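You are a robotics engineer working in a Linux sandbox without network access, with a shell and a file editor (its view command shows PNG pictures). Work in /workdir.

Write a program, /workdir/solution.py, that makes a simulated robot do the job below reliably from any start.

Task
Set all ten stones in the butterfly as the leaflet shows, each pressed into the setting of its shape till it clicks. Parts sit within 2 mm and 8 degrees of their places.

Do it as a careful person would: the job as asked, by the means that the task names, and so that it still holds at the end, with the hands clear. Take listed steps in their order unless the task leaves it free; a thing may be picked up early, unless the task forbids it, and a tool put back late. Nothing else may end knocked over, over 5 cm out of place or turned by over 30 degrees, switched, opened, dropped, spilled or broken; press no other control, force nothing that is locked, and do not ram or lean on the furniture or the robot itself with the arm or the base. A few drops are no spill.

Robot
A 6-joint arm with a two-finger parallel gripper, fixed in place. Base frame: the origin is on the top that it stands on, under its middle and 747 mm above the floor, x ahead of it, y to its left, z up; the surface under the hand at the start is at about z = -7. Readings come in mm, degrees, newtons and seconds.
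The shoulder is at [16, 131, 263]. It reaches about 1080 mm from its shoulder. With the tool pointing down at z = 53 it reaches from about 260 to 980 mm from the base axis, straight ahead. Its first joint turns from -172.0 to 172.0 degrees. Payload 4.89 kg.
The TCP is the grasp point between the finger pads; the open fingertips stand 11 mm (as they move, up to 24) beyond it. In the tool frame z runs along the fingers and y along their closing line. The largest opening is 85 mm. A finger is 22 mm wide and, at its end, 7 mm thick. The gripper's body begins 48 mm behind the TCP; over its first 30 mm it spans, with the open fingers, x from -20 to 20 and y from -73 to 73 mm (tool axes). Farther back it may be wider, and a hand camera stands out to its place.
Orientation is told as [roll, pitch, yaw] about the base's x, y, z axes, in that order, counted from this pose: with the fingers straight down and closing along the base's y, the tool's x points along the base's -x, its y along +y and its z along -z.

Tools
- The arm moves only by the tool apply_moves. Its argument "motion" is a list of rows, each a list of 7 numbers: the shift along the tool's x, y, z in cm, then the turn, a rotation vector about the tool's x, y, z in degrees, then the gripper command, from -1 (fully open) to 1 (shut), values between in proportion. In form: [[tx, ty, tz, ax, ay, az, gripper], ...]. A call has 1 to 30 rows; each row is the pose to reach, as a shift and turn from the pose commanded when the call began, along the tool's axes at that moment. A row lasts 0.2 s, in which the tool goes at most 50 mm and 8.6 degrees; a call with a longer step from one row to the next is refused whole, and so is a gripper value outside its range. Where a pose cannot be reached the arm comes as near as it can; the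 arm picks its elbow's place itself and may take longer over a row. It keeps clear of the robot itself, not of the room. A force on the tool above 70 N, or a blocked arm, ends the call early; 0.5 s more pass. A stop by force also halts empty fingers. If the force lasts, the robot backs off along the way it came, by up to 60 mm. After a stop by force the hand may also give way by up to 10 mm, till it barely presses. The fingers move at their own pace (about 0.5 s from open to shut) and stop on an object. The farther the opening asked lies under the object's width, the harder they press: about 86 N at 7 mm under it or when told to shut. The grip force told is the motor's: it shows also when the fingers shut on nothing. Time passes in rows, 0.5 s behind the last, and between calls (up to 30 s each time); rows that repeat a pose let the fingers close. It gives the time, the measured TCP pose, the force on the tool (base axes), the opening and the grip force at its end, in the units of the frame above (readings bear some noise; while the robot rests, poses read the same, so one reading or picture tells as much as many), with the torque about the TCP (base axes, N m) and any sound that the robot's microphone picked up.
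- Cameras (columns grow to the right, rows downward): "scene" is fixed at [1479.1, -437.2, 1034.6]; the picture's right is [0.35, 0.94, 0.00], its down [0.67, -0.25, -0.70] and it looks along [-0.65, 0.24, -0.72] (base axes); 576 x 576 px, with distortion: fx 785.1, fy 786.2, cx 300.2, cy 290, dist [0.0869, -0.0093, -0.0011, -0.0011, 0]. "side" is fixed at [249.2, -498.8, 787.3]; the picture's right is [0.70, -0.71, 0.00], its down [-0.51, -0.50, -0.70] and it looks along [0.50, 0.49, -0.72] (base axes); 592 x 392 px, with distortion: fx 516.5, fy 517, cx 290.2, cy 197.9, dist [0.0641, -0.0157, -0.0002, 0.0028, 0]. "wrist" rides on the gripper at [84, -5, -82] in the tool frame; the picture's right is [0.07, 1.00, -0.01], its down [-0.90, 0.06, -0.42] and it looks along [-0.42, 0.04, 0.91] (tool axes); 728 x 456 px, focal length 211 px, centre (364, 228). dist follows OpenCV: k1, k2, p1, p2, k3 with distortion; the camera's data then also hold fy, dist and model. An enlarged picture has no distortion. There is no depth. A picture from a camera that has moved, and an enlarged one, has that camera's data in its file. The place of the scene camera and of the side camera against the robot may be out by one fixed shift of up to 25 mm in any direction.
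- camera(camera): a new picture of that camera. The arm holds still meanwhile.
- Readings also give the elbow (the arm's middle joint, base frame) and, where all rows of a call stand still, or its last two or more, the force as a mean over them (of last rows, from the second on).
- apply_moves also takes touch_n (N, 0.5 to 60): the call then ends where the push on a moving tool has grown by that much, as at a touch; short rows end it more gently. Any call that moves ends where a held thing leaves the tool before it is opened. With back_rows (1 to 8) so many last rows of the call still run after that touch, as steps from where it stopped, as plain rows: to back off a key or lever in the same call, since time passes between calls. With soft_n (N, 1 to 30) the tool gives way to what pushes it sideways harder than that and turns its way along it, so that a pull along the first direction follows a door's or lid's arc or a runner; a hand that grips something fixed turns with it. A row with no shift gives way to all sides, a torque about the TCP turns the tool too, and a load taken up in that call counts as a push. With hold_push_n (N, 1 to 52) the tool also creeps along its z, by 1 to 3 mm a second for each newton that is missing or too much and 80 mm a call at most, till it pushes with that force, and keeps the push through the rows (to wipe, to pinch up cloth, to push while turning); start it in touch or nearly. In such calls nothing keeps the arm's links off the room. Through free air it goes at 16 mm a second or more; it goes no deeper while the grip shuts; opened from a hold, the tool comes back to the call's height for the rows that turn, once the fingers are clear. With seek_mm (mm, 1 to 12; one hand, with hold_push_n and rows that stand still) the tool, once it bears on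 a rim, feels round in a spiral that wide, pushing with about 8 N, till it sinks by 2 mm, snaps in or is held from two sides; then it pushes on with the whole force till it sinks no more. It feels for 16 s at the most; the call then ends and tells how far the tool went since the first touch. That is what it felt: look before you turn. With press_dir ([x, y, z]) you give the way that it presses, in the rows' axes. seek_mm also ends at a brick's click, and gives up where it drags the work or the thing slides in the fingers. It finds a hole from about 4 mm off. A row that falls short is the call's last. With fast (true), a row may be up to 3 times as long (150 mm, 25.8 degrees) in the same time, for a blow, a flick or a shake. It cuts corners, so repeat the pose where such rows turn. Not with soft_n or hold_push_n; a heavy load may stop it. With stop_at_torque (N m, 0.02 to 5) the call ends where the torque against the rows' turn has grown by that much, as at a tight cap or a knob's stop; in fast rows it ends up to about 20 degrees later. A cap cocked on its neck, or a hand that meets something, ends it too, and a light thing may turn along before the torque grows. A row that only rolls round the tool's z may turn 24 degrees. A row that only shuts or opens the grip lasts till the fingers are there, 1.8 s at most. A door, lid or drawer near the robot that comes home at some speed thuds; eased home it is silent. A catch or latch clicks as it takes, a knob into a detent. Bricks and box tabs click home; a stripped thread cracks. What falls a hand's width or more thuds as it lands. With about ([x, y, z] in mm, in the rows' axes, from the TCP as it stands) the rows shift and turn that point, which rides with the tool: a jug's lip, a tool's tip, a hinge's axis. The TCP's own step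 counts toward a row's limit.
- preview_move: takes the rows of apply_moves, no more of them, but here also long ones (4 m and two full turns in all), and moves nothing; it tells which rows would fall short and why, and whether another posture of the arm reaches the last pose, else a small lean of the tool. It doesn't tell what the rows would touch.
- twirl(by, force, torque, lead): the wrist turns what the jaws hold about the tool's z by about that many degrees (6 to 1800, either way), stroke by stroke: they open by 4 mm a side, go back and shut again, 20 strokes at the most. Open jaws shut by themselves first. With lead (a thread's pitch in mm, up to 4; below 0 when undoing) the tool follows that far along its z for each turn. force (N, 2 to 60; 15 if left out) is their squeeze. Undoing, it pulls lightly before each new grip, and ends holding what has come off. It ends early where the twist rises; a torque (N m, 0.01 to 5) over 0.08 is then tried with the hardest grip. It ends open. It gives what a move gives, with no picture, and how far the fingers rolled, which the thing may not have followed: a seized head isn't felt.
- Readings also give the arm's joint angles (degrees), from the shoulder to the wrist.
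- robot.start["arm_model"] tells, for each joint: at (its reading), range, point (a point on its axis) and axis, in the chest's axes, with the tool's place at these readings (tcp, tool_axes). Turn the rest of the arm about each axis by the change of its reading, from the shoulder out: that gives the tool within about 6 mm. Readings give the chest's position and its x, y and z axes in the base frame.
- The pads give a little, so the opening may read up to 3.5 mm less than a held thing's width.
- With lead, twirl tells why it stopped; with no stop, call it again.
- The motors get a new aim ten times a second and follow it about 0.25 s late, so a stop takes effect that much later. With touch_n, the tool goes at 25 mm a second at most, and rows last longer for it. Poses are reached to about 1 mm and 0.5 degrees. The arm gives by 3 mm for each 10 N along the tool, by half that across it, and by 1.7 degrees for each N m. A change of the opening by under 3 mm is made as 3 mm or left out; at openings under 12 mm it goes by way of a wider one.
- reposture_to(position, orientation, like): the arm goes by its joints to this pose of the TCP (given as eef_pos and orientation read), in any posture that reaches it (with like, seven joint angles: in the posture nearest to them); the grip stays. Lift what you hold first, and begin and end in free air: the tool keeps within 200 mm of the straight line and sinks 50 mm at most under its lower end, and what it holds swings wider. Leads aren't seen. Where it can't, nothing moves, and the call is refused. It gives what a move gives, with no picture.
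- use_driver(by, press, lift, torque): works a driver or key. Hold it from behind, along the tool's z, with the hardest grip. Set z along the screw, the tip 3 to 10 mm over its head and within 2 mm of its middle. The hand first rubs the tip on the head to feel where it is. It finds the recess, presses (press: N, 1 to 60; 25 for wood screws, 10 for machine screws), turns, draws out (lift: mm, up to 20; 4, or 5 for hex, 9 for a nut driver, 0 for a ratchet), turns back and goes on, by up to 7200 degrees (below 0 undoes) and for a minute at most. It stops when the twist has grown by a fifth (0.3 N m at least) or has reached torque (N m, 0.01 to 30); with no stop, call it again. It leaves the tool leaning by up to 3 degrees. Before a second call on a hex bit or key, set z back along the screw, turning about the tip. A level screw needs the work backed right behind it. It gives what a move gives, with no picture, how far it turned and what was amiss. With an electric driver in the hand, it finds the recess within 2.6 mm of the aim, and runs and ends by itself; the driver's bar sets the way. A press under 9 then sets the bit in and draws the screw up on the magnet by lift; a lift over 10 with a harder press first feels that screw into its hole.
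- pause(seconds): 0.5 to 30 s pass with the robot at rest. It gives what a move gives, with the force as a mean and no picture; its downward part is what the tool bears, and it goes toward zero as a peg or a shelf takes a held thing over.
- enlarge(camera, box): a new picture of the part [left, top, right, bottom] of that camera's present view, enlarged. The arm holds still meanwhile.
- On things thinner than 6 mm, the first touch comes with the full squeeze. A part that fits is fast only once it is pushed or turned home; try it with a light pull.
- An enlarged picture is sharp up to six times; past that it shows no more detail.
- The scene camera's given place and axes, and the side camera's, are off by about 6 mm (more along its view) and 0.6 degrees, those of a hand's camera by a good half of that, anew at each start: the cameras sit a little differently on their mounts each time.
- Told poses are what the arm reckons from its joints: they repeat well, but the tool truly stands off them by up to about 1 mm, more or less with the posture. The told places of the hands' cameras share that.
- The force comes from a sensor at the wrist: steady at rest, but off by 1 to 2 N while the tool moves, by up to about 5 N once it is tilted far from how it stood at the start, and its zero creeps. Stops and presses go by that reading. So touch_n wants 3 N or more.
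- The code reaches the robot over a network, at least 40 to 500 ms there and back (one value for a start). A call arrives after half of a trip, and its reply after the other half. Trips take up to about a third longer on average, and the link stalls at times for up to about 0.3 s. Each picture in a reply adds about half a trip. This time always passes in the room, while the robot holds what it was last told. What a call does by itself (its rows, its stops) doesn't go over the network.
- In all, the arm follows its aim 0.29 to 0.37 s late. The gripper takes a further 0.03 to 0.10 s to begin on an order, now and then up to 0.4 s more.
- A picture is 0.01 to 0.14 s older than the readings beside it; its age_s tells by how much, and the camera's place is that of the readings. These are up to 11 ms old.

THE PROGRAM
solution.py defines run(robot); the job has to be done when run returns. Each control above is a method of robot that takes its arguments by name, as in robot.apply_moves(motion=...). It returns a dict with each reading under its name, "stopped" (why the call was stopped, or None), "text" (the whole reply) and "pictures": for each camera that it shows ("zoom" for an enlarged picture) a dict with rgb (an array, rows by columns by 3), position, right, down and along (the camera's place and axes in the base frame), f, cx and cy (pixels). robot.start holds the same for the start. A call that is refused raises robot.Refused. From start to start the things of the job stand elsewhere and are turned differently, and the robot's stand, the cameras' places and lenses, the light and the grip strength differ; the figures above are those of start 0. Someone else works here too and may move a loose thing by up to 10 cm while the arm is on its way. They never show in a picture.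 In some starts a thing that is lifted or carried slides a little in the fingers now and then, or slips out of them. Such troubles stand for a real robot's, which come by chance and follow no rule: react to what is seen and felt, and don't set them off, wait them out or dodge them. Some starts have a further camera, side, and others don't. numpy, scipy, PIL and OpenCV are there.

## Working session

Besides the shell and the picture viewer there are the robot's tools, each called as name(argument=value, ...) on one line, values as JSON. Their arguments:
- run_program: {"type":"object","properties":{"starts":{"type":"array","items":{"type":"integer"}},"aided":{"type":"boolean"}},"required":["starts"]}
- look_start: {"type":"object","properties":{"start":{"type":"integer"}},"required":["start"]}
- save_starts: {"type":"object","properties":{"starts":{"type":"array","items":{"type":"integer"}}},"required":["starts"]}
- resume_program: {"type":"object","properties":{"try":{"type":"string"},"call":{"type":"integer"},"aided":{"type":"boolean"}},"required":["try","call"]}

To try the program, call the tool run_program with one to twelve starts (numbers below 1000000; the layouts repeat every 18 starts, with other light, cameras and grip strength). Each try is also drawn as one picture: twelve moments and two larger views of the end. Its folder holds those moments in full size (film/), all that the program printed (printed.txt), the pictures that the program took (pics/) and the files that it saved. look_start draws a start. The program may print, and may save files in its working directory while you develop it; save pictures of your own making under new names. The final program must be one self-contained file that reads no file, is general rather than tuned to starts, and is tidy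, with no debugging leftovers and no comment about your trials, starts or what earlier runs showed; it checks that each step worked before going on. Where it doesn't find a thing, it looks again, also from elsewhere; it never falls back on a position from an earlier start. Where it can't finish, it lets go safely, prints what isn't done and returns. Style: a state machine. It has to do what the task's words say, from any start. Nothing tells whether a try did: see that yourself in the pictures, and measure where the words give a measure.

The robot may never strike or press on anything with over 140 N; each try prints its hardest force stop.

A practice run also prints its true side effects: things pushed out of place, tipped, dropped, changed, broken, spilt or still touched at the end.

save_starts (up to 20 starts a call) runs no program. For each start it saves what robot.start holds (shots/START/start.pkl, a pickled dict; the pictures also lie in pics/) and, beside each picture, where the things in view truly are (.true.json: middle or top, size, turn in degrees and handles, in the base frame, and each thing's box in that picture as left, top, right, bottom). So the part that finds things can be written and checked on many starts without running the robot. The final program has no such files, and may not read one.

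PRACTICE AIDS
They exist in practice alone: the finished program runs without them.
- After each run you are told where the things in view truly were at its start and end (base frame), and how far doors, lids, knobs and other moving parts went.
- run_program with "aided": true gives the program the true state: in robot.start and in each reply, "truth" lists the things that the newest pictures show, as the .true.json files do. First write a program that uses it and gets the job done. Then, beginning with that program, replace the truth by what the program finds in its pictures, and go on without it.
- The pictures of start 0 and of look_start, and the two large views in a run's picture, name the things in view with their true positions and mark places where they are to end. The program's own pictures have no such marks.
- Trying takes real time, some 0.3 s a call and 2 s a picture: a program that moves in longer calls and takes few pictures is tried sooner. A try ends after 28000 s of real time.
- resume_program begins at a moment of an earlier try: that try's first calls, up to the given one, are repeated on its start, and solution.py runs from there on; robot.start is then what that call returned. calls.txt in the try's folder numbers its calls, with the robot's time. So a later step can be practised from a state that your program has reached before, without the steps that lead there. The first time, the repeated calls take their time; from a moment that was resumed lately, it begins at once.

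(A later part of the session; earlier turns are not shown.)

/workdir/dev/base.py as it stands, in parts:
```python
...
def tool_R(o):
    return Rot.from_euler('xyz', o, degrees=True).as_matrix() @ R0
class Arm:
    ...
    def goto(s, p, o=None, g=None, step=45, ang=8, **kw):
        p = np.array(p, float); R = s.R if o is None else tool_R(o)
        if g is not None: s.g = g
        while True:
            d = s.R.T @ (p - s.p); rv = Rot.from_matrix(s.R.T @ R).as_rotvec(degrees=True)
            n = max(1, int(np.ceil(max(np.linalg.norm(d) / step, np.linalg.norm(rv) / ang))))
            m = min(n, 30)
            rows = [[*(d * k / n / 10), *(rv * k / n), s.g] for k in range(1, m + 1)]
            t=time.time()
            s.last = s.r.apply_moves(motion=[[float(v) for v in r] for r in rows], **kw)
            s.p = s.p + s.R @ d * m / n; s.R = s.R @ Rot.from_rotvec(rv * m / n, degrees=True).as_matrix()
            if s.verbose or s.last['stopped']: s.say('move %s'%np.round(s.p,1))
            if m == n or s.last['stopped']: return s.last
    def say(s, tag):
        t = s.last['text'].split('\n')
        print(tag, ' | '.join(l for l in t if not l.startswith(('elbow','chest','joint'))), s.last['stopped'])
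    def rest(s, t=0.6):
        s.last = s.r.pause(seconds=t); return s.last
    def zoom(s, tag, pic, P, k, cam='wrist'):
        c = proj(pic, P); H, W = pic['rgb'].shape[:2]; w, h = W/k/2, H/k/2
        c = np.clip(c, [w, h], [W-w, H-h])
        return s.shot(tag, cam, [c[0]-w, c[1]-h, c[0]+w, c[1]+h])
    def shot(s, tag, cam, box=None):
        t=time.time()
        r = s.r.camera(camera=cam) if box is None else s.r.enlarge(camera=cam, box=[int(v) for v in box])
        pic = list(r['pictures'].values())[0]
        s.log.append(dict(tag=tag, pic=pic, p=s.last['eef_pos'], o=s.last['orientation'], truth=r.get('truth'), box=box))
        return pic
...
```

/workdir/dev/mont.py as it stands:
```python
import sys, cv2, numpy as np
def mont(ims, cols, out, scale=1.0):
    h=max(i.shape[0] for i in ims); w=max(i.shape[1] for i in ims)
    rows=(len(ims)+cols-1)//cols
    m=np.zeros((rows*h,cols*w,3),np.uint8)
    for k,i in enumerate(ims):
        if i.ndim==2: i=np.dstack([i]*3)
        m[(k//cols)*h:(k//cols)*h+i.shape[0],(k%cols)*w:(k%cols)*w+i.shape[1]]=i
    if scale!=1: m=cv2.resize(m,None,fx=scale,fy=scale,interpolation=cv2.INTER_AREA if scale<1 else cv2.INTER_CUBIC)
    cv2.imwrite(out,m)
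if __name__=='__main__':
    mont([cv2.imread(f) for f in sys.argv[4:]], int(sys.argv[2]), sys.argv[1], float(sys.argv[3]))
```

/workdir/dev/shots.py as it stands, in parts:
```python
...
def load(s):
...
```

View /workdir/dev/m1.png

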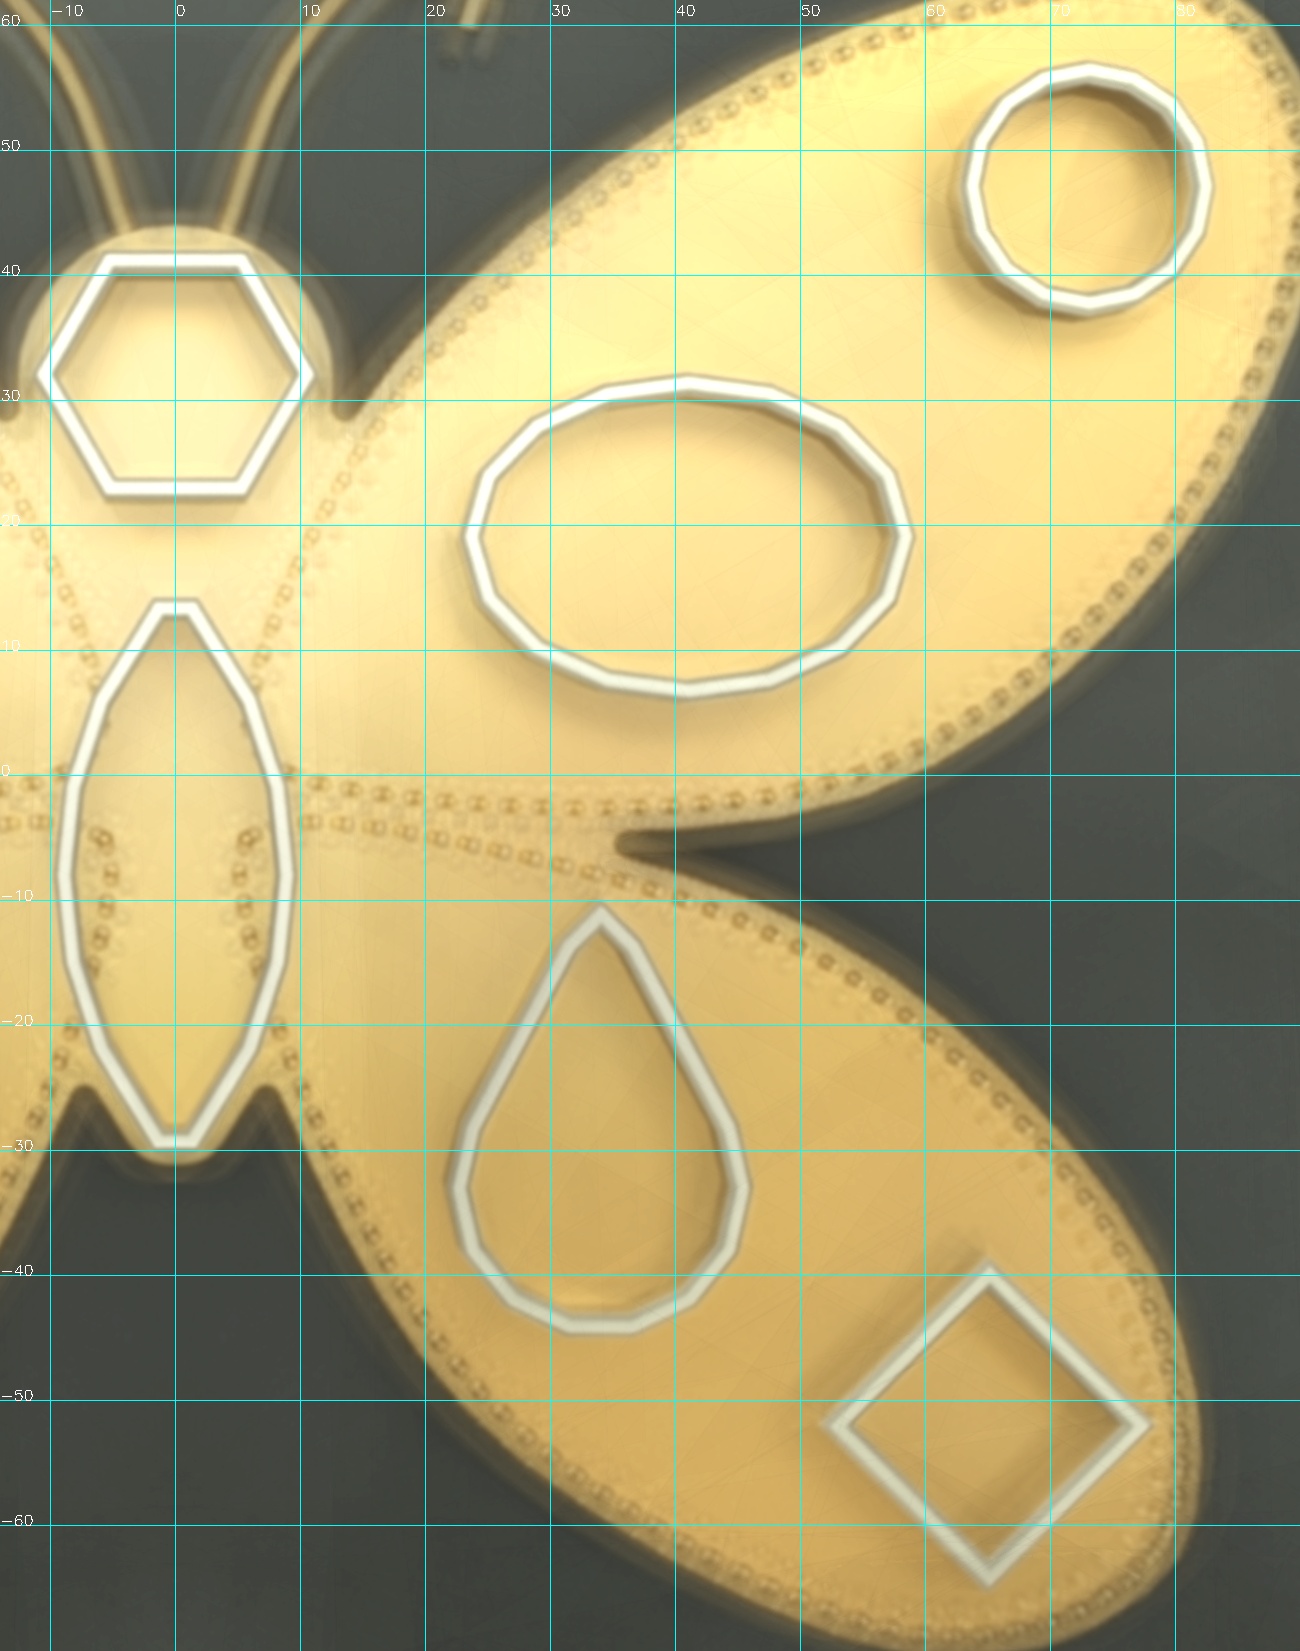

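```bash
cd /workdir && cat dev/base.py > solution.py; cat >> solution.py <<'EOF'
def run(robot):
    a = Arm(robot)
    T = robot.start['truth']
    a.goto([500, 0, 327])
    for i in (2,4,6,7,1,9,5):
        C = np.array(T[i]['centre']); name = T[i]['name'].split()[0]
        for yaw, off, side, z in ((0,84,0,60),(0,10,0,45),(70,20,0,45),(70,50,0,60),(0,40,120,55),(0,-60,30,45)) + (((-70,20,0,45),(140,20,0,45)) if C[1]<50 and C[0]>500 else ()):
            R = tool_R([0,0,yaw])
            P = np.r_[C[:2] - (R @ [off,side,0])[:2], z]
            if P[0] < 450: P[2] = 140
            a.goto(np.r_[a.p[:2], max(a.p[2],P[2],70)]); a.goto(np.r_[P[:2], max(P[2],70)], [0,0,yaw]); a.goto(P)
            a.rest()
            p = a.shot('full', 'wrist')
            a.zoom('%s_%d'%(name,i), p, C, 6)
    for xy in ([620,-130],[850,-80]):
      for w in (85, 50, 35, 22, 15, 0):
        a.goto([*xy, 60], [0,0,0], 1-w/42.5); a.rest()
        a.goto([*xy, 24 if w<60 else 12]); a.rest()
        rows = [[0,0,0.1*k,0,0,0,a.g] for k in range(1,16)]
        a.last = robot.apply_moves(motion=rows, touch_n=4); a.say('touch %s'%w)
        a.rest(); a.say('   rest')
        a.last = robot.apply_moves(motion=[[0,0,-1,0,0,0,a.g]]*3); a.say('   up10')
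        a.p = np.array(a.last['eef_pos'])
    pickle.dump(a.log, open('log.pkl', 'wb'))
EOF
```

```text
(no output)
```

run_program(starts=[0], aided=true)

```text
start 0: the program ran to its end; ended at 352 s after 385 calls; force stops 8, the hardest at 249 N; side effects: beaker was pushed out of place; picture: runs/007_start0/film.png
truly, at the start (base frame, mm): butterfly plaque middle [727.0, -20.0, 3.0], turned -177.0 degrees; long stone middle [801.0, 130.0, 0.0], turned -180.0 degrees; hexagon stone middle [515.0, -77.0, 0.0], turned 95.0 degrees; oval stone middle [944.0, -179.0, 0.0], turned -170.0 degrees; oval stone middle [564.0, -5.0, 0.0], turned -10.0 degrees; drop stone middle [811.0, -174.0, 0.0], turned 134.0 degrees; drop stone middle [500.0, 110.0, 0.0], turned 4.0 degrees; round stone middle [441.0, -12.0, 0.0], turned -83.0 degrees; round stone middle [706.0, -203.0, 0.0], turned 107.0 degrees; square stone middle [896.0, -18.0, 0.0], turned 149.0 degrees; square stone middle [903.0, -158.0, 0.0], turned -48.0 degrees; leaflet middle [615.0, 265.0, 119.0], turned 2.0 degrees; candle middle [325.0, 211.0, 42.0], turned 2.0 degrees; fish figure middle [356.0, 146.0, 26.0], turned 2.0 degrees; toadstool figure middle [359.0, 76.0, 29.0], turned 2.0 degrees; candle middle [251.0, 208.0, 42.0], turned 2.0 degrees
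truly, at the end (base frame, mm): butterfly plaque middle [737.0, -24.0, 3.0], turned -173.0 degrees; long stone middle [801.0, 130.0, 0.0], turned -180.0 degrees; hexagon stone middle [474.0, -170.0, 0.0], turned 89.0 degrees; oval stone middle [944.0, -179.0, 0.0], turned -170.0 degrees; oval stone middle [564.0, -5.0, 0.0], turned -10.0 degrees; drop stone middle [811.0, -174.0, 0.0], turned 134.0 degrees; drop stone middle [500.0, 110.0, 0.0], turned 4.0 degrees; round stone middle [438.0, -12.0, 0.0], turned -83.0 degrees; round stone middle [706.0, -203.0, 0.0], turned 107.0 degrees; square stone middle [896.0, -18.0, 0.0], turned 149.0 degrees; square stone middle [903.0, -158.0, 0.0], turned -48.0 degrees; toadstool figure middle [316.0, 79.0, 29.0], turned -2.0 degrees; fish figure middle [321.0, 149.0, 26.0], turned -10.0 degrees; clover figure middle [250.0, 84.0, 30.0], turned -5.0 degrees; figure rack middle [252.0, 109.0, 4.0], turned -5.0 degrees; candle cup middle [243.0, 14.0, 17.0], turned -4.0 degrees
st at 248 N | stopped in row 1: the force on the tool changed by as much as was asked; the commanded pose now lies on the row's line, as far along as the tool got stopped in row 1: the force on the tool changed by as much as was asked; the commanded pose now lies on the row's line, as far along as the tool got
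   rest clock: 343.1 | eef_pos: [391.4, 42.2, 18.4] | orientation: [-2.1, 4.0, 166.5] | wrist_force: [-0.6, -0.1, 0.2] | mean force: [-0.78, -0.21, 1.07] | ft_torque: [0.01, -0.1, -0.02] | gripper_width: 14.8 | gripper_force: 0.1 | stops so far: 7, the hardest at 248 N None
   up10 clock: 344.4 | eef_pos: [389.6, 41.6, 27.6] | orientation: [-2.2, 4.0, 166.4] | wrist_force: [-0.2, -0.7, -0.7] | mean force: [-0.53, -0.57, -0.69] | ft_torque: [0.09, -0.05, -0.02] | gripper_width: 14.8 | gripper_force: 0.0 | stops so far: 7, the hardest at 248 N None
move [850. -80.  24.] clock: 348.0 | eef_pos: [362.5, 55.1, 17.5] | orientation: [-2.1, 3.9, 167.0] | wrist_force: [-2.1, -0.5, 14.3] | ft_torque: [-0.01, 0.16, 0.04] | gripper_width: 0.0 | gripper_force: 0.0 | stops so far: 8, the hardest at 249 N | stopped in row 1: the force on the tool passed its limit at 249 N (the readings are from after the stop); the commanded pose is now the measured one stopped in row 1: the force on the tool passed its limit at 249 N (the readings are from after the stop); the commanded pose is now the measured one
touch 0 clock: 350.0 | eef_pos: [362.4, 55.1, 17.8] | orientation: [-2.1, 4.1, 167.0] | wrist_force: [-1.0, -1.1, 0.1] | ft_torque: [0.14, -0.16, -0.01] | gripper_width: 0.0 | gripper_force: 0.2 | stops so far: 8, the hardest at 249 N | stopped in row 1: the force on the tool changed by as much as was asked; the commanded pose now lies on the row's line, as far along as the tool got stopped in row 1: the force on the tool changed by as much as was asked; the commanded pose now lies on the row's line, as far along as the tool got
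   rest clock: 351.1 | eef_pos: [362.5, 55.1, 17.7] | orientation: [-2.1, 4.1, 167.0] | wrist_force: [-0.5, -0.5, 0.5] | mean force: [-0.54, -0.43, 1.26] | ft_torque: [0.07, -0.09, -0.02] | gripper_width: 0.0 | gripper_force: 0.2 | stops so far: 8, the hardest at 249 N None
   up10 clock: 352.4 | eef_pos: [361.0, 55.5, 27.8] | orientation: [-2.1, 4.1, 167.0] | wrist_force: [-0.4, -0.1, -0.1] | mean force: [-0.6, -0.15, -0.22] | ft_torque: [0.02, -0.07, -0.03] | gripper_width: 0.0 | gripper_force: 0.0 | stops so far: 8, the hardest at 249 N None
```

```bash
cd /workdir && head -4 runs/007_start0/printed.txt | cut -c1-900; cd dev; python3 -c "
import pickle,numpy as np
L=pickle.load(open('../runs/007_start0/log.pkl','rb'))
for l in L[:24]:
    if l['tag']!='full': print(l['tag'],l['p'],l['o'])
"
```

```text
touch 85 clock: 257.9 | eef_pos: [607.3, -72.0, 14.0] | orientation: [-3.9, 0.0, 162.2] | wrist_force: [-1.1, 0.2, 4.9] | ft_torque: [0.31, -0.09, 0.04] | gripper_width: 85.6 | gripper_force: 2.1 | stopped in row 2: the force on the tool changed by as much as was asked; the commanded pose now lies on the row's line, as far along as the tool got stopped in row 2: the force on the tool changed by as much as was asked; the commanded pose now lies on the row's line, as far along as the tool got
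   rest clock: 259.1 | eef_pos: [606.9, -73.4, 14.5] | orientation: [-3.5, 0.0, 161.9] | wrist_force: [-2.3, 1.0, 7.5] | mean force: [-2.39, 1.16, 7.11] | ft_torque: [0.47, -0.16, 0.1] | gripper_width: 85.6 | gripper_force: 3.9 None
   up10 clock: 260.4 | eef_pos: [606.4, -74.1, 22.9] | orientation: [-2.8, 0.0, 161.7] | wrist_force: [-0.6, 0.2, -0.4] | mean force: [-0.72, 0.06, -0.18] | ft_torque: [-0.04, -0.1, -0.02] | gripper_width: 85.2 | gripper_force: 0.0 None
move [ 620. -130.   24.] clock: 264.2 | eef_pos: [611.9, -62.5, 16.9] | orientation: [-4.2, 0.5, 162.6] | wrist_force: [-0.2, -1.3, 3.4] | ft_torque: [0.02, -0.01, 0.0] | gripper_width: 51.2 | gripper_force: 0.6 | stops so far: 1, the hardest at 83 N | stopped in row 1: the force on the tool passed its limit at 83 N (the readings are from after the stop); the commanded pose is now the measured one stopped in row 1: the force on the tool passed its limit at 83 N (the readings are from after the stop); the commanded pose is now the measured one
hexagon_2 [599.0, -77.0, 60.0] [0.0, 0.0, 0.0]
hexagon_2 [525.3, -76.9, 44.7] [0.0, 0.0, 0.0]
hexagon_2 [522.1, -58.5, 44.6] [0.0, 0.1, 70.1]
hexagon_2 [532.5, -30.5, 60.4] [0.0, 0.1, 70.1]
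hexagon_2 [554.8, -197.3, 55.2] [-0.1, -0.1, 0.0]
hexagon_2 [454.8, -107.1, 44.9] [-0.1, -0.1, 0.0]
hexagon_2 [521.7, -96.2, 45.1] [-0.1, -0.1, -70.1]
hexagon_2 [501.4, -69.2, 45.3] [0.0, -0.2, 158.3]
oval_4 [501.6, -70.1, 59.5] [-0.5, -0.2, 157.8]
oval_4 [569.9, -98.9, 44.8] [-0.5, -0.2, 158.3]
oval_4 [566.4, -116.1, 44.8] [-0.3, 0.5, -131.9]
oval_4 [546.2, -138.1, 60.1] [-0.3, 0.5, -131.9]
```

```bash
cd /workdir && python3 - <<'EOF'
s=open('dev/base.py').read()
s=s.replace("""            if m == n or s.last['stopped']: return s.last""","""            if np.linalg.norm(s.p - s.last['eef_pos']) > 5 and not kw:
                s.say('OFF'); pickle.dump(s.log, open('log.pkl', 'wb')); raise RuntimeError('off')
            if m == n or s.last['stopped']: return s.last""")
open('dev/base.py','w').write(s)
EOF
cat dev/base.py > solution.py; cat >> solution.py <<'EOF'
def run(robot):
    a = Arm(robot)
    T = robot.start['truth']
    a.goto([500, 0, 327])
    for xy in ([600,-150],[850,-90]):
      for w in (50, 35, 22, 15, 0):
        a.goto([*xy, 80], [0,0,0], 1-w/42.5); a.rest()
        a.goto([*xy, 22]); a.rest()
        rows = [[0,0,0.04*k,0,0,0,a.g] for k in range(1,26)]
        a.last = robot.apply_moves(motion=rows, touch_n=4); a.say('touch %s'%w)
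        a.p[2] = a.last['eef_pos'][2]
        a.rest(); a.say('   rest')
        a.goto(a.p+[0,0,10]); a.rest(); a.say('   up10')
        a.goto([*xy, 80])
    for d in [(0,0,0)]*3+[(0.2,0,0)]*5+[(-0.2,0,0)]*5+[(0,0.2,0)]*5+[(0,-0.2,0)]*5+[(0,0,-1)]*5+[(0,0,3)]*2+[(0.3,0,-2)]*2+[(-0.3,0,-2)]*2+[(0,0.3,-2)]*2+[(0,-0.3,-2)]*2:
        a.goto(a.p+d); p1=np.array(a.last['eef_pos']); a.rest()
        print(d, np.round(p1-a.p,1), np.round(np.array(a.last['eef_pos'])-a.p,1), a.last['orientation'], a.last['joint angles'])
    for i in (2,4,6,7,1,9,5,8):
        C = np.array(T[i]['centre']); name = T[i]['name'].split()[0]
        if i in (6,7): continue
        for yaw, off, side, z in ((0,84,0,60),(0,10,0,45),(70,20,0,45),(70,50,0,60),(0,40,-120,55),(0,-60,-30,45)) + (((-70,20,0,45),(100,20,0,45)) if C[1]<50 and C[0]>500 else ()):
            R = tool_R([0,0,yaw])
            P = np.r_[C[:2] - (R @ [off,-side,0])[:2], z]
            a.goto(np.r_[a.p[:2], max(a.p[2],P[2],70)], g=-1); a.goto(np.r_[P[:2], max(P[2],70)], [0,0,yaw]); a.goto(P)
            a.rest()
            p = a.shot('full', 'wrist')
            a.zoom('%s_%d'%(name,i), p, C, 6)
    pickle.dump(a.log, open('log.pkl', 'wb'))
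EOF
```

```text
(no output)
```

run_program(starts=[0], aided=true)

```text
start 0: the program crashed; ended at 73 s after 49 calls; force stops 0; side effects: bf plaque is still touched; picture: runs/008_start0/film.png
truly, at the start (base frame, mm): butterfly plaque middle [727.0, -20.0, 3.0], turned -177.0 degrees; long stone middle [801.0, 130.0, 0.0], turned -180.0 degrees; hexagon stone middle [515.0, -77.0, 0.0], turned 95.0 degrees; oval stone middle [944.0, -179.0, 0.0], turned -170.0 degrees; oval stone middle [564.0, -5.0, 0.0], turned -10.0 degrees; drop stone middle [811.0, -174.0, 0.0], turned 134.0 degrees; drop stone middle [500.0, 110.0, 0.0], turned 4.0 degrees; round stone middle [441.0, -12.0, 0.0], turned -83.0 degrees; round stone middle [706.0, -203.0, 0.0], turned 107.0 degrees; square stone middle [896.0, -18.0, 0.0], turned 149.0 degrees; square stone middle [903.0, -158.0, 0.0], turned -48.0 degrees; leaflet middle [615.0, 265.0, 119.0], turned 2.0 degrees; candle middle [325.0, 211.0, 42.0], turned 2.0 degrees; fish figure middle [356.0, 146.0, 26.0], turned 2.0 degrees; toadstool figure middle [359.0, 76.0, 29.0], turned 2.0 degrees; candle middle [251.0, 208.0, 42.0], turned 2.0 degrees
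truly, at the end (base frame, mm): butterfly plaque middle [727.0, -20.0, 3.0], turned -177.0 degrees; long stone middle [801.0, 130.0, 0.0], turned -180.0 degrees; hexagon stone middle [515.0, -77.0, 0.0], turned 95.0 degrees; oval stone middle [944.0, -179.0, 0.0], turned -170.0 degrees; oval stone middle [564.0, -5.0, 0.0], turned -10.0 degrees; drop stone middle [811.0, -174.0, 0.0], turned 134.0 degrees; drop stone middle [500.0, 110.0, 0.0], turned 4.0 degrees; round stone middle [441.0, -12.0, 0.0], turned -83.0 degrees; round stone middle [706.0, -203.0, 0.0], turned 107.0 degrees; square stone middle [896.0, -18.0, 0.0], turned 149.0 degrees; square stone middle [903.0, -158.0, 0.0], turned -48.0 degrees; leaflet middle [615.0, 265.0, 119.0], turned 2.0 degrees
1 | stopped in row 18: the force on the tool changed by as much as was asked; the commanded pose now lies on the row's line, as far along as the tool got stopped in row 18: the force on the tool changed by as much as was asked; the commanded pose now lies on the row's line, as far along as the tool got
   rest clock: 52.7 | eef_pos: [600.4, -150.3, 17.1] | orientation: [0.1, -0.1, 0.0] | wrist_force: [-0.6, -0.7, 0.2] | mean force: [-0.63, -0.79, 0.36] | ft_torque: [0.1, -0.1, 0.0] | gripper_width: 15.2 | gripper_force: 0.0 None
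   up10 clock: 54.7 | eef_pos: [600.2, -150.1, 27.0] | orientation: [0.1, -0.1, 0.0] | wrist_force: [-0.5, -1.3, 0.3] | mean force: [-0.3, -1.03, 0.06] | ft_torque: [0.2, -0.08, -0.01] | gripper_width: 15.2 | gripper_force: 0.0 None
touch 0 clock: 63.9 | eef_pos: [600.0, -150.1, 17.0] | orientation: [0.1, -0.1, 0.0] | wrist_force: [-0.4, -0.7, 0.8] | ft_torque: [0.11, -0.03, -0.01] | gripper_width: 0.0 | gripper_force: 64.7 | stopped in row 15: the force on the tool changed by as much as was asked; the commanded pose now lies on the row's line, as far along as the tool got stopped in row 15: the force on the tool changed by as much as was asked; the commanded pose now lies on the row's line, as far along as the tool got
   rest clock: 65.1 | eef_pos: [600.0, -150.1, 17.0] | orientation: [0.1, -0.1, 0.0] | wrist_force: [-0.4, -0.6, 0.9] | mean force: [-0.41, -0.51, 0.76] | ft_torque: [0.08, -0.05, 0.0] | gripper_width: 0.0 | gripper_force: 65.7 None
   up10 clock: 67.1 | eef_pos: [600.1, -150.2, 26.6] | orientation: [0.1, -0.1, 0.0] | wrist_force: [-0.1, -0.5, -0.3] | mean force: [-0.3, -0.5, -0.08] | ft_torque: [0.06, -0.01, -0.03] | gripper_width: 0.0 | gripper_force: 65.2 None
OFF clock: 72.5 | eef_pos: [850.3, -89.1, 27.1] | orientation: [0.6, 0.0, 0.1] | wrist_force: [-3.8, 1.9, 12.3] | ft_torque: [0.36, 0.14, 0.03] | gripper_width: 50.4 | gripper_force: 3.2 None
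Traceback (most recent call last):
  File "solution.py", line 51, in run
    a.goto([*xy, 22]); a.rest()
    ~~~~~~^^^^^^^^^^^
  File "solution.py", line 24, in goto
    s.say('OFF'); pickle.dump(s.log, open('log.pkl', 'wb')); raise RuntimeError('off')
                                                             ^^^^^^^^^^^^^^^^^^^^^^^^^
RuntimeError: off
```

```bash
cd /workdir && sed -i 's/\[850,-90\]/[900,-88]/' solution.py
```

```text
(no output)
```

run_program(starts=[0], aided=true)

```text
start 0: the program ran to its end; ended at 473 s after 443 calls; force stops 0; side effects: none; picture: runs/009_start0/film.png
truly, at the start (base frame, mm): butterfly plaque middle [727.0, -20.0, 3.0], turned -177.0 degrees; long stone middle [801.0, 130.0, 0.0], turned -180.0 degrees; hexagon stone middle [515.0, -77.0, 0.0], turned 95.0 degrees; oval stone middle [944.0, -179.0, 0.0], turned -170.0 degrees; oval stone middle [564.0, -5.0, 0.0], turned -10.0 degrees; drop stone middle [811.0, -174.0, 0.0], turned 134.0 degrees; drop stone middle [500.0, 110.0, 0.0], turned 4.0 degrees; round stone middle [441.0, -12.0, 0.0], turned -83.0 degrees; round stone middle [706.0, -203.0, 0.0], turned 107.0 degrees; square stone middle [896.0, -18.0, 0.0], turned 149.0 degrees; square stone middle [903.0, -158.0, 0.0], turned -48.0 degrees; leaflet middle [615.0, 265.0, 119.0], turned 2.0 degrees; candle middle [325.0, 211.0, 42.0], turned 2.0 degrees; fish figure middle [356.0, 146.0, 26.0], turned 2.0 degrees; toadstool figure middle [359.0, 76.0, 29.0], turned 2.0 degrees; candle middle [251.0, 208.0, 42.0], turned 2.0 degrees
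truly, at the end (base frame, mm): butterfly plaque middle [769.0, -53.0, 3.0], turned -177.0 degrees; long stone middle [801.0, 130.0, 0.0], turned -180.0 degrees; hexagon stone middle [515.0, -77.0, 0.0], turned 95.0 degrees; oval stone middle [944.0, -179.0, 0.0], turned -170.0 degrees; oval stone middle [564.0, -5.0, 0.0], turned -10.0 degrees; drop stone middle [811.0, -174.0, 0.0], turned 134.0 degrees; drop stone middle [500.0, 110.0, 0.0], turned 4.0 degrees; round stone middle [441.0, -12.0, 0.0], turned -83.0 degrees; round stone middle [706.0, -203.0, 0.0], turned 107.0 degrees; square stone middle [896.0, -18.0, 0.0], turned 149.0 degrees; square stone middle [903.0, -158.0, 0.0], turned -48.0 degrees; lab beaker middle [333.0, -116.0, 41.0], turned 89.0 degrees; toadstool figure middle [359.0, 76.0, 29.0], turned 2.0 degrees; candle cup middle [296.0, 4.0, 17.0], turned 2.0 degrees; leaflet middle [615.0, 265.0, 119.0], turned 2.0 degrees
112.5, 89.9, -15.1]
(0, 0.2, 0) [ 0.  -0.3 -0.1] [ 0.  -0.3 -0.1] [0.1, -0.2, 0.0] [-15.1, 60.8, 0.0, 51.6, 112.5, 89.9, -15.1]
(0, 0.2, 0) [ 0.  -0.5 -0.1] [ 0.  -0.5 -0.1] [0.1, -0.2, 0.0] [-15.1, 60.8, 0.0, 51.6, 112.5, 89.9, -15.1]
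(0, 0.2, 0) [ 0.  -0.7 -0.1] [ 0.  -0.7 -0.1] [0.1, -0.2, 0.0] [-15.1, 60.8, 0.0, 51.6, 112.5, 89.9, -15.1]
(0, -0.2, 0) [ 0.  -0.5 -0.1] [ 0.  -0.5 -0.1] [0.1, -0.2, 0.0] [-15.1, 60.8, 0.0, 51.6, 112.5, 89.9, -15.1]
(0, -0.2, 0) [ 0.1 -0.3 -0.1] [ 0.  -0.3 -0.1] [0.1, -0.2, 0.0] [-15.1, 60.8, 0.0, 51.6, 112.5, 89.9, -15.1]
(0, -0.2, 0) [ 0.  -0.1 -0.1] [ 0.  -0.1 -0.1] [0.1, -0.2, 0.0] [-15.1, 60.8, 0.0, 51.6, 112.5, 89.9, -15.1]
(0, -0.2, 0) [ 0.   0.1 -0.1] [ 0.   0.1 -0.1] [0.1, -0.2, 0.0] [-15.1, 60.8, 0.0, 51.6, 112.5, 89.9, -15.1]
(0, -0.2, 0) [ 0.   0.3 -0.1] [ 0.   0.3 -0.1] [0.1, -0.2, 0.0] [-15.1, 60.8, 0.0, 51.6, 112.5, 89.9, -15.1]
(0, 0, -1) [ 0.4  0.4 -0.3] [ 0.4  0.4 -0.2] [0.1, -0.2, 0.0] [-15.1, 60.8, 0.0, 51.6, 112.6, 89.9, -15.1]
(0, 0, -1) [ 0.4  0.3 -0.7] [ 0.4  0.3 -0.5] [0.1, -0.2, 0.0] [-15.1, 60.9, 0.0, 51.6, 112.7, 89.9, -15.1]
(0, 0, -1) [ 0.4  0.2 -0.4] [ 0.4  0.2 -0.3] [0.1, -0.2, 0.0] [-15.1, 61.0, 0.0, 51.7, 112.8, 89.9, -15.1]
(0, 0, -1) [ 0.2  0.5 -0.4] [ 0.2  0.5 -0.2] [0.1, -0.2, 0.0] [-15.1, 61.0, 0.0, 51.7, 112.9, 89.9, -15.1]
(0, 0, -1) [ 0.2  0.3 -0.4] [ 0.2  0.2 -0.3] [0.1, -0.2, 0.0] [-15.1, 61.1, 0.0, 51.7, 113.0, 89.9, -15.1]
(0, 0, 3) [ 0.4  0.2 -0.2] [ 0.4  0.2 -0.4] [0.1, -0.2, 0.0] [-15.1, 60.9, 0.0, 51.7, 112.7, 89.9, -15.1]
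(0, 0, 3) [ 0.5  0.2 -0.3] [ 0.4  0.2 -0.5] [0.1, -0.2, 0.0] [-15.1, 60.7, 0.0, 51.6, 112.5, 89.9, -15.1]
(0.3, 0, -2) [ 0.   0.2 -0.7] [ 0.   0.2 -0.5] [0.1, -0.2, 0.0] [-15.1, 60.8, 0.0, 51.6, 112.6, 89.9, -15.1]
(0.3, 0, -2) [ 0.4  0.  -0.8] [ 0.5  0.  -0.6] [0.1, -0.2, 0.0] [-15.1, 61.1, 0.0, 51.4, 112.7, 89.9, -15.1]
(-0.3, 0, -2) [-0.2  0.2 -0.9] [-0.1  0.3 -0.7] [0.1, -0.2, 0.0] [-15.1, 61.1, 0.0, 51.7, 113.0, 89.9, -15.1]
(-0.3, 0, -2) [0.3 0.2 0.2] [0.3 0.3 0.3] [0.1, -0.2, 0.0] [-15.1, 61.2, 0.0, 51.8, 113.1, 89.9, -15.1]
(0, 0.3, -2) [ 0.2 -0.2 -0.2] [ 0.2 -0.2 -0.1] [0.1, -0.2, 0.0] [-15.1, 61.3, 0.0, 51.8, 113.3, 89.9, -15.1]
(0, 0.3, -2) [ 0.2 -0.5  0. ] [ 0.2 -0.5  0.1] [0.1, -0.2, 0.0] [-15.1, 61.5, 0.0, 51.8, 113.5, 89.9, -15.1]
(0, -0.3, -2) [ 0.3 -0.1  0. ] [ 0.2 -0.1  0. ] [0.1, -0.2, 0.0] [-15.1, 61.6, 0.0, 51.9, 113.7, 89.9, -15.1]
(0, -0.3, -2) [0.2 0.2 0. ] [0.1 0.2 0. ] [0.1, -0.2, 0.0] [-15.1, 61.7, 0.0, 51.9, 113.8, 89.9, -15.1]
```

```bash
cd /workdir && grep -v up10 runs/009_start0/printed.txt | sed 's/| stopped.*//; s/ft_torque[^|]*|//; s/clock[^|]*|//' | cut -c1-200
```

```text
touch 50  eef_pos: [600.2, -150.2, 14.0] | orientation: [0.1, 0.0, 0.0] | wrist_force: [-1.0, -0.4, 1.4] |  gripper_width: 50.0 | gripper_force: 0.0 
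   rest  eef_pos: [600.2, -150.3, 14.0] | orientation: [0.1, 0.0, 0.0] | wrist_force: [-0.9, -0.9, 1.2] | mean force: [-0.93, -0.72, 1.25] |  gripper_width: 50.0 | gripper_force: 0.1 None
touch 35  eef_pos: [600.1, -150.4, 16.0] | orientation: [0.1, 0.0, 0.0] | wrist_force: [0.2, -0.6, 0.1] |  gripper_width: 35.2 | gripper_force: 0.1 
   rest  eef_pos: [600.1, -150.4, 16.0] | orientation: [0.1, 0.0, 0.0] | wrist_force: [0.1, -0.7, -0.1] | mean force: [0.22, -0.71, 0.04] |  gripper_width: 35.2 | gripper_force: 0.1 None
touch 22  eef_pos: [599.9, -150.4, 17.0] | orientation: [0.1, 0.0, 0.0] | wrist_force: [-0.4, -0.2, 0.7] |  gripper_width: 22.0 | gripper_force: 0.0 
   rest  eef_pos: [599.9, -150.5, 17.0] | orientation: [0.1, 0.0, 0.0] | wrist_force: [-0.3, -0.3, 0.4] | mean force: [-0.59, -0.25, 0.43] |  gripper_width: 22.0 | gripper_force: 0.1 None
touch 15  eef_pos: [600.6, -149.7, 17.1] | orientation: [0.1, -0.1, 0.0] | wrist_force: [-0.7, -0.6, 0.3] |  gripper_width: 15.2 | gripper_force: 0.0 
   rest  eef_pos: [600.6, -149.7, 17.1] | orientation: [0.1, -0.1, 0.0] | wrist_force: [-0.7, -0.6, 0.1] | mean force: [-0.59, -0.59, 0.18] |  gripper_width: 15.2 | gripper_force: 0.1 None
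touch 0  eef_pos: [600.5, -149.8, 17.0] | orientation: [0.1, -0.1, 0.0] | wrist_force: [0.0, -0.6, 0.5] |  gripper_width: 0.0 | gripper_force: 65.0 
   rest  eef_pos: [600.4, -149.8, 17.0] | orientation: [0.1, -0.1, 0.0] | wrist_force: [-0.1, -0.6, 0.4] | mean force: [-0.08, -0.57, 0.41] |  gripper_width: 0.0 | gripper_force: 65.0 None
touch 50  eef_pos: [900.2, -88.0, 13.9] | orientation: [0.0, -0.1, 0.0] | wrist_force: [-0.5, -0.3, 1.5] |  gripper_width: 50.0 | gripper_force: 0.3 
   rest  eef_pos: [900.3, -88.1, 13.9] | orientation: [0.1, -0.1, 0.0] | wrist_force: [-0.1, -0.6, 1.0] | mean force: [-0.17, -0.38, 1.06] |  gripper_width: 50.0 | gripper_force: 0.0 None
touch 35  eef_pos: [900.3, -88.2, 16.1] | orientation: [0.1, -0.1, 0.0] | wrist_force: [-0.6, 0.1, 0.9] |  gripper_width: 35.2 | gripper_force: 0.0 
   rest  eef_pos: [900.4, -88.2, 16.1] | orientation: [0.1, -0.1, 0.0] | wrist_force: [-0.3, 0.2, 0.7] | mean force: [-0.42, 0.21, 0.79] |  gripper_width: 35.2 | gripper_force: 0.0 None
touch 22  eef_pos: [900.1, -88.3, 17.1] | orientation: [0.0, -0.1, 0.0] | wrist_force: [-1.3, -0.4, 0.8] |  gripper_width: 22.0 | gripper_force: 0.1 
   rest  eef_pos: [900.2, -88.3, 17.1] | orientation: [0.1, -0.1, 0.0] | wrist_force: [-0.9, -0.5, 0.4] | mean force: [-0.93, -0.41, 0.39] |  gripper_width: 22.0 | gripper_force: 0.0 None
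touch 15  eef_pos: [900.3, -88.6, 17.2] | orientation: [0.1, -0.1, 0.0] | wrist_force: [-0.5, -1.0, 0.8] |  gripper_width: 15.2 | gripper_force: 0.2 
   rest  eef_pos: [900.5, -88.6, 17.2] | orientation: [0.1, -0.2, 0.0] | wrist_force: [-0.2, -0.9, 0.3] | mean force: [-0.31, -1.07, 0.23] |  gripper_width: 15.2 | gripper_force: 0.1 None
touch 0  eef_pos: [900.3, -88.6, 16.9] | orientation: [0.1, -0.1, 0.0] | wrist_force: [-0.1, -0.3, 0.9] |  gripper_width: 0.0 | gripper_force: 66.5 
   rest  eef_pos: [900.4, -88.6, 17.0] | orientation: [0.1, -0.2, 0.0] | wrist_force: [0.1, -0.3, 0.4] | mean force: [0.22, -0.2, 0.51] |  gripper_width: 0.0 | gripper_force: 66.8 None
(0, 0, 0) [ 0.3  0.3 -0.1] [ 0.2  0.3 -0.1] [0.1, -0.2, 0.0] [-15.1, 60.8, 0.0, 51.6, 112.5, 89.9, -15.1]
(0, 0, 0) [ 0.3  0.4 -0.1] [ 0.3  0.3 -0.1] [0.1, -0.2, 0.0] [-15.1, 60.8, 0.0, 51.6, 112.5, 89.9, -15.1]
(0, 0, 0) [ 0.3  0.3 -0.1] [ 0.3  0.3 -0.1] [0.1, -0.2, 0.0] [-15.1, 60.8, 0.0, 51.6, 112.5, 89.9, -15.1]
(0.2, 0, 0) [ 0.1  0.3 -0.1] [ 0.1  0.3 -0.1] [0.1, -0.2, 0.0] [-15.1, 60.8, 0.0, 51.6, 112.5, 89.9, -15.1]
(0.2, 0, 0) [-0.1  0.3 -0.1] [-0.1  0.3 -0.1] [0.1, -0.2, 0.0] [-15.1, 60.8, 0.0, 51.6, 112.5, 89.9, -15.1]
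(0.2, 0, 0) [ 0.7 -0.1 -0.2] [ 0.8 -0.1 -0.2] [0.1, -0.2, 0.0] [-15.1, 60.9, 0.0, 51.2, 112.3, 89.9, -15.1]
(0.2, 0, 0) [ 0.6 -0.1 -0.3] [ 0.6 -0.1 -0.3] [0.1, -0.2, 0.0] [-15.1, 60.9, 0.0, 51.2, 112.3, 89.9, -15.1]
(0.2, 0, 0) [ 0.4 -0.1 -0.3] [ 0.4 -0.2 -0.3] [0.1, -0.2, 0.0] [-15.1, 60.9, 0.0, 51.2, 112.3, 89.9, -15.1]
(-0.2, 0, 0) [ 0.6 -0.1 -0.3] [ 0.6 -0.1 -0.3] [0.1, -0.2, 0.0] [-15.1, 60.9, 0.0, 51.2, 112.3, 89.9, -15.1]
(-0.2, 0, 0) [ 0.8 -0.2 -0.3] [ 0.8 -0.1 -0.3] [0.1, -0.2, 0.0] [-15.1, 60.9, 0.0, 51.2, 112.3, 89.9, -15.1]
(-0.2, 0, 0) [ 1.  -0.2 -0.3] [ 1.  -0.1 -0.3] [0.1, -0.2, 0.0] [-15.1, 60.9, 0.0, 51.2, 112.3, 89.9, -15.1]
(-0.2, 0, 0) [-0.1  0.3  0. ] [-0.2  0.3 -0.1] [0.1, -0.2, 0.0] [-15.1, 60.8, 0.0, 51.6, 112.5, 89.9, -15.1]
(-0.2, 0, 0) [ 0.   0.3 -0.1] [ 0.   0.3 -0.1] [0.1, -0.2, 0.0] [-15.1, 60.8, 0.0, 51.6, 112.5, 89.9, -15.1]
(0, 0.2, 0) [ 0.   0.1 -0.1] [ 0.   0.1 -0.1] [0.1, -0.2, 0.0] [-15.1, 60.8, 0.0, 51.6, 112.5, 89.9, -15.1]
(0, 0.2, 0) [ 0.  -0.1 -0.1] [ 0.  -0.1 -0.1] [0.1, -0.2, 0.0] [-15.1, 60.8, 0.0, 51.6, 112.5, 89.9, -15.1]
(0, 0.2, 0) [ 0.  -0.3 -0.1] [ 0.  -0.3 -0.1] [0.1, -0.2, 0.0] [-15.1, 60.8, 0.0, 51.6, 112.5, 89.9, -15.1]
(0, 0.2, 0) [ 0.  -0.5 -0.1] [ 0.  -0.5 -0.1] [0.1, -0.2, 0.0] [-15.1, 60.8, 0.0, 51.6, 112.5, 89.9, -15.1]
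(0, 0.2, 0) [ 0.  -0.7 -0.1] [ 0.  -0.7 -0.1] [0.1, -0.2, 0.0] [-15.1, 60.8, 0.0, 51.6, 112.5, 89.9, -15.1]
(0, -0.2, 0) [ 0.  -0.5 -0.1] [ 0.  -0.5 -0.1] [0.1, -0.2, 0.0] [-15.1, 60.8, 0.0, 51.6, 112.5, 89.9, -15.1]
(0, -0.2, 0) [ 0.1 -0.3 -0.1] [ 0.  -0.3 -0.1] [0.1, -0.2, 0.0] [-15.1, 60.8, 0.0, 51.6, 112.5, 89.9, -15.1]
(0, -0.2, 0) [ 0.  -0.1 -0.1] [ 0.  -0.1 -0.1] [0.1, -0.2, 0.0] [-15.1, 60.8, 0.0, 51.6, 112.5, 89.9, -15.1]
(0, -0.2, 0) [ 0.   0.1 -0.1] [ 0.   0.1 -0.1] [0.1, -0.2, 0.0] [-15.1, 60.8, 0.0, 51.6, 112.5, 89.9, -15.1]
(0, -0.2, 0) [ 0.   0.3 -0.1] [ 0.   0.3 -0.1] [0.1, -0.2, 0.0] [-15.1, 60.8, 0.0, 51.6, 112.5, 89.9, -15.1]
(0, 0, -1) [ 0.4  0.4 -0.3] [ 0.4  0.4 -0.2] [0.1, -0.2, 0.0] [-15.1, 60.8, 0.0, 51.6, 112.6, 89.9, -15.1]
(0, 0, -1) [ 0.4  0.3 -0.7] [ 0.4  0.3 -0.5] [0.1, -0.2, 0.0] [-15.1, 60.9, 0.0, 51.6, 112.7, 89.9, -15.1]
(0, 0, -1) [ 0.4  0.2 -0.4] [ 0.4  0.2 -0.3] [0.1, -0.2, 0.0] [-15.1, 61.0, 0.0, 51.7, 112.8, 89.9, -15.1]
(0, 0, -1) [ 0.2  0.5 -0.4] [ 0.2  0.5 -0.2] [0.1, -0.2, 0.0] [-15.1, 61.0, 0.0, 51.7, 112.9, 89.9, -15.1]
(0, 0, -1) [ 0.2  0.3 -0.4] [ 0.2  0.2 -0.3] [0.1, -0.2, 0.0] [-15.1, 61.1, 0.0, 51.7, 113.0, 89.9, -15.1]
(0, 0, 3) [ 0.4  0.2 -0.2] [ 0.4  0.2 -0.4] [0.1, -0.2, 0.0] [-15.1, 60.9, 0.0, 51.7, 112.7, 89.9, -15.1]
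(0, 0, 3) [ 0.5  0.2 -0.3] [ 0.4  0.2 -0.5] [0.1, -0.2, 0.0] [-15.1, 60.7, 0.0, 51.6, 112.5, 89.9, -15.1]
(0.3, 0, -2) [ 0.   0.2 -0.7] [ 0.   0.2 -0.5] [0.1, -0.2, 0.0] [-15.1, 60.8, 0.0, 51.6, 112.6, 89.9, -15.1]
(0.3, 0, -2) [ 0.4  0.  -0.8] [ 0.5  0.  -0.6] [0.1, -0.2, 0.0] [-15.1, 61.1, 0.0, 51.4, 112.7, 89.9, -15.1]
(-0.3, 0, -2) [-0.2  0.2 -0.9] [-0.1  0.3 -0.7] [0.1, -0.2, 0.0] [-15.1, 61.1, 0.0, 51.7, 113.0, 89.9, -15.1]
(-0.3, 0, -2) [0.3 0.2 0.2] [0.3 0.3 0.3] [0.1, -0.2, 0.0] [-15.1, 61.2, 0.0, 51.8, 113.1, 89.9, -15.1]
(0, 0.3, -2) [ 0.2 -0.2 -0.2] [ 0.2 -0.2 -0.1] [0.1, -0.2, 0.0] [-15.1, 61.3, 0.0, 51.8, 113.3, 89.9, -15.1]
(0, 0.3, -2) [ 0.2 -0.5  0. ] [ 0.2 -0.5  0.1] [0.1, -0.2, 0.0] [-15.1, 61.5, 0.0, 51.8, 113.5, 89.9, -15.1]
(0, -0.3, -2) [ 0.3 -0.1  0. ] [ 0.2 -0.1  0. ] [0.1, -0.2, 0.0] [-15.1, 61.6, 0.0, 51.9, 113.7, 89.9, -15.1]
(0, -0.3, -2) [0.2 0.2 0. ] [0.1 0.2 0. ] [0.1, -0.2, 0.0] [-15.1, 61.7, 0.0, 51.9, 113.8, 89.9, -15.1]
```

```bash
cd /workdir/dev; python3 -c "
import pickle,numpy as np
from mont import mont
L=[l for l in pickle.load(open('../runs/009_start0/log.pkl','rb')) if l['tag']!='full']
from collections import OrderedDict
G=OrderedDict()
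for l in L: G.setdefault(l['tag'],[]).append(l['pic']['rgb'][88:368,224:504,::-1])
print({k:len(v) for k,v in G.items()})
mont([i for v in G.values() for i in v[:6]],6,'m1.png')
"
```

```text
{'hexagon_2': 8, 'oval_4': 8, 'long_1': 6, 'square_9': 8, 'drop_5': 8, 'round_8': 8}
```

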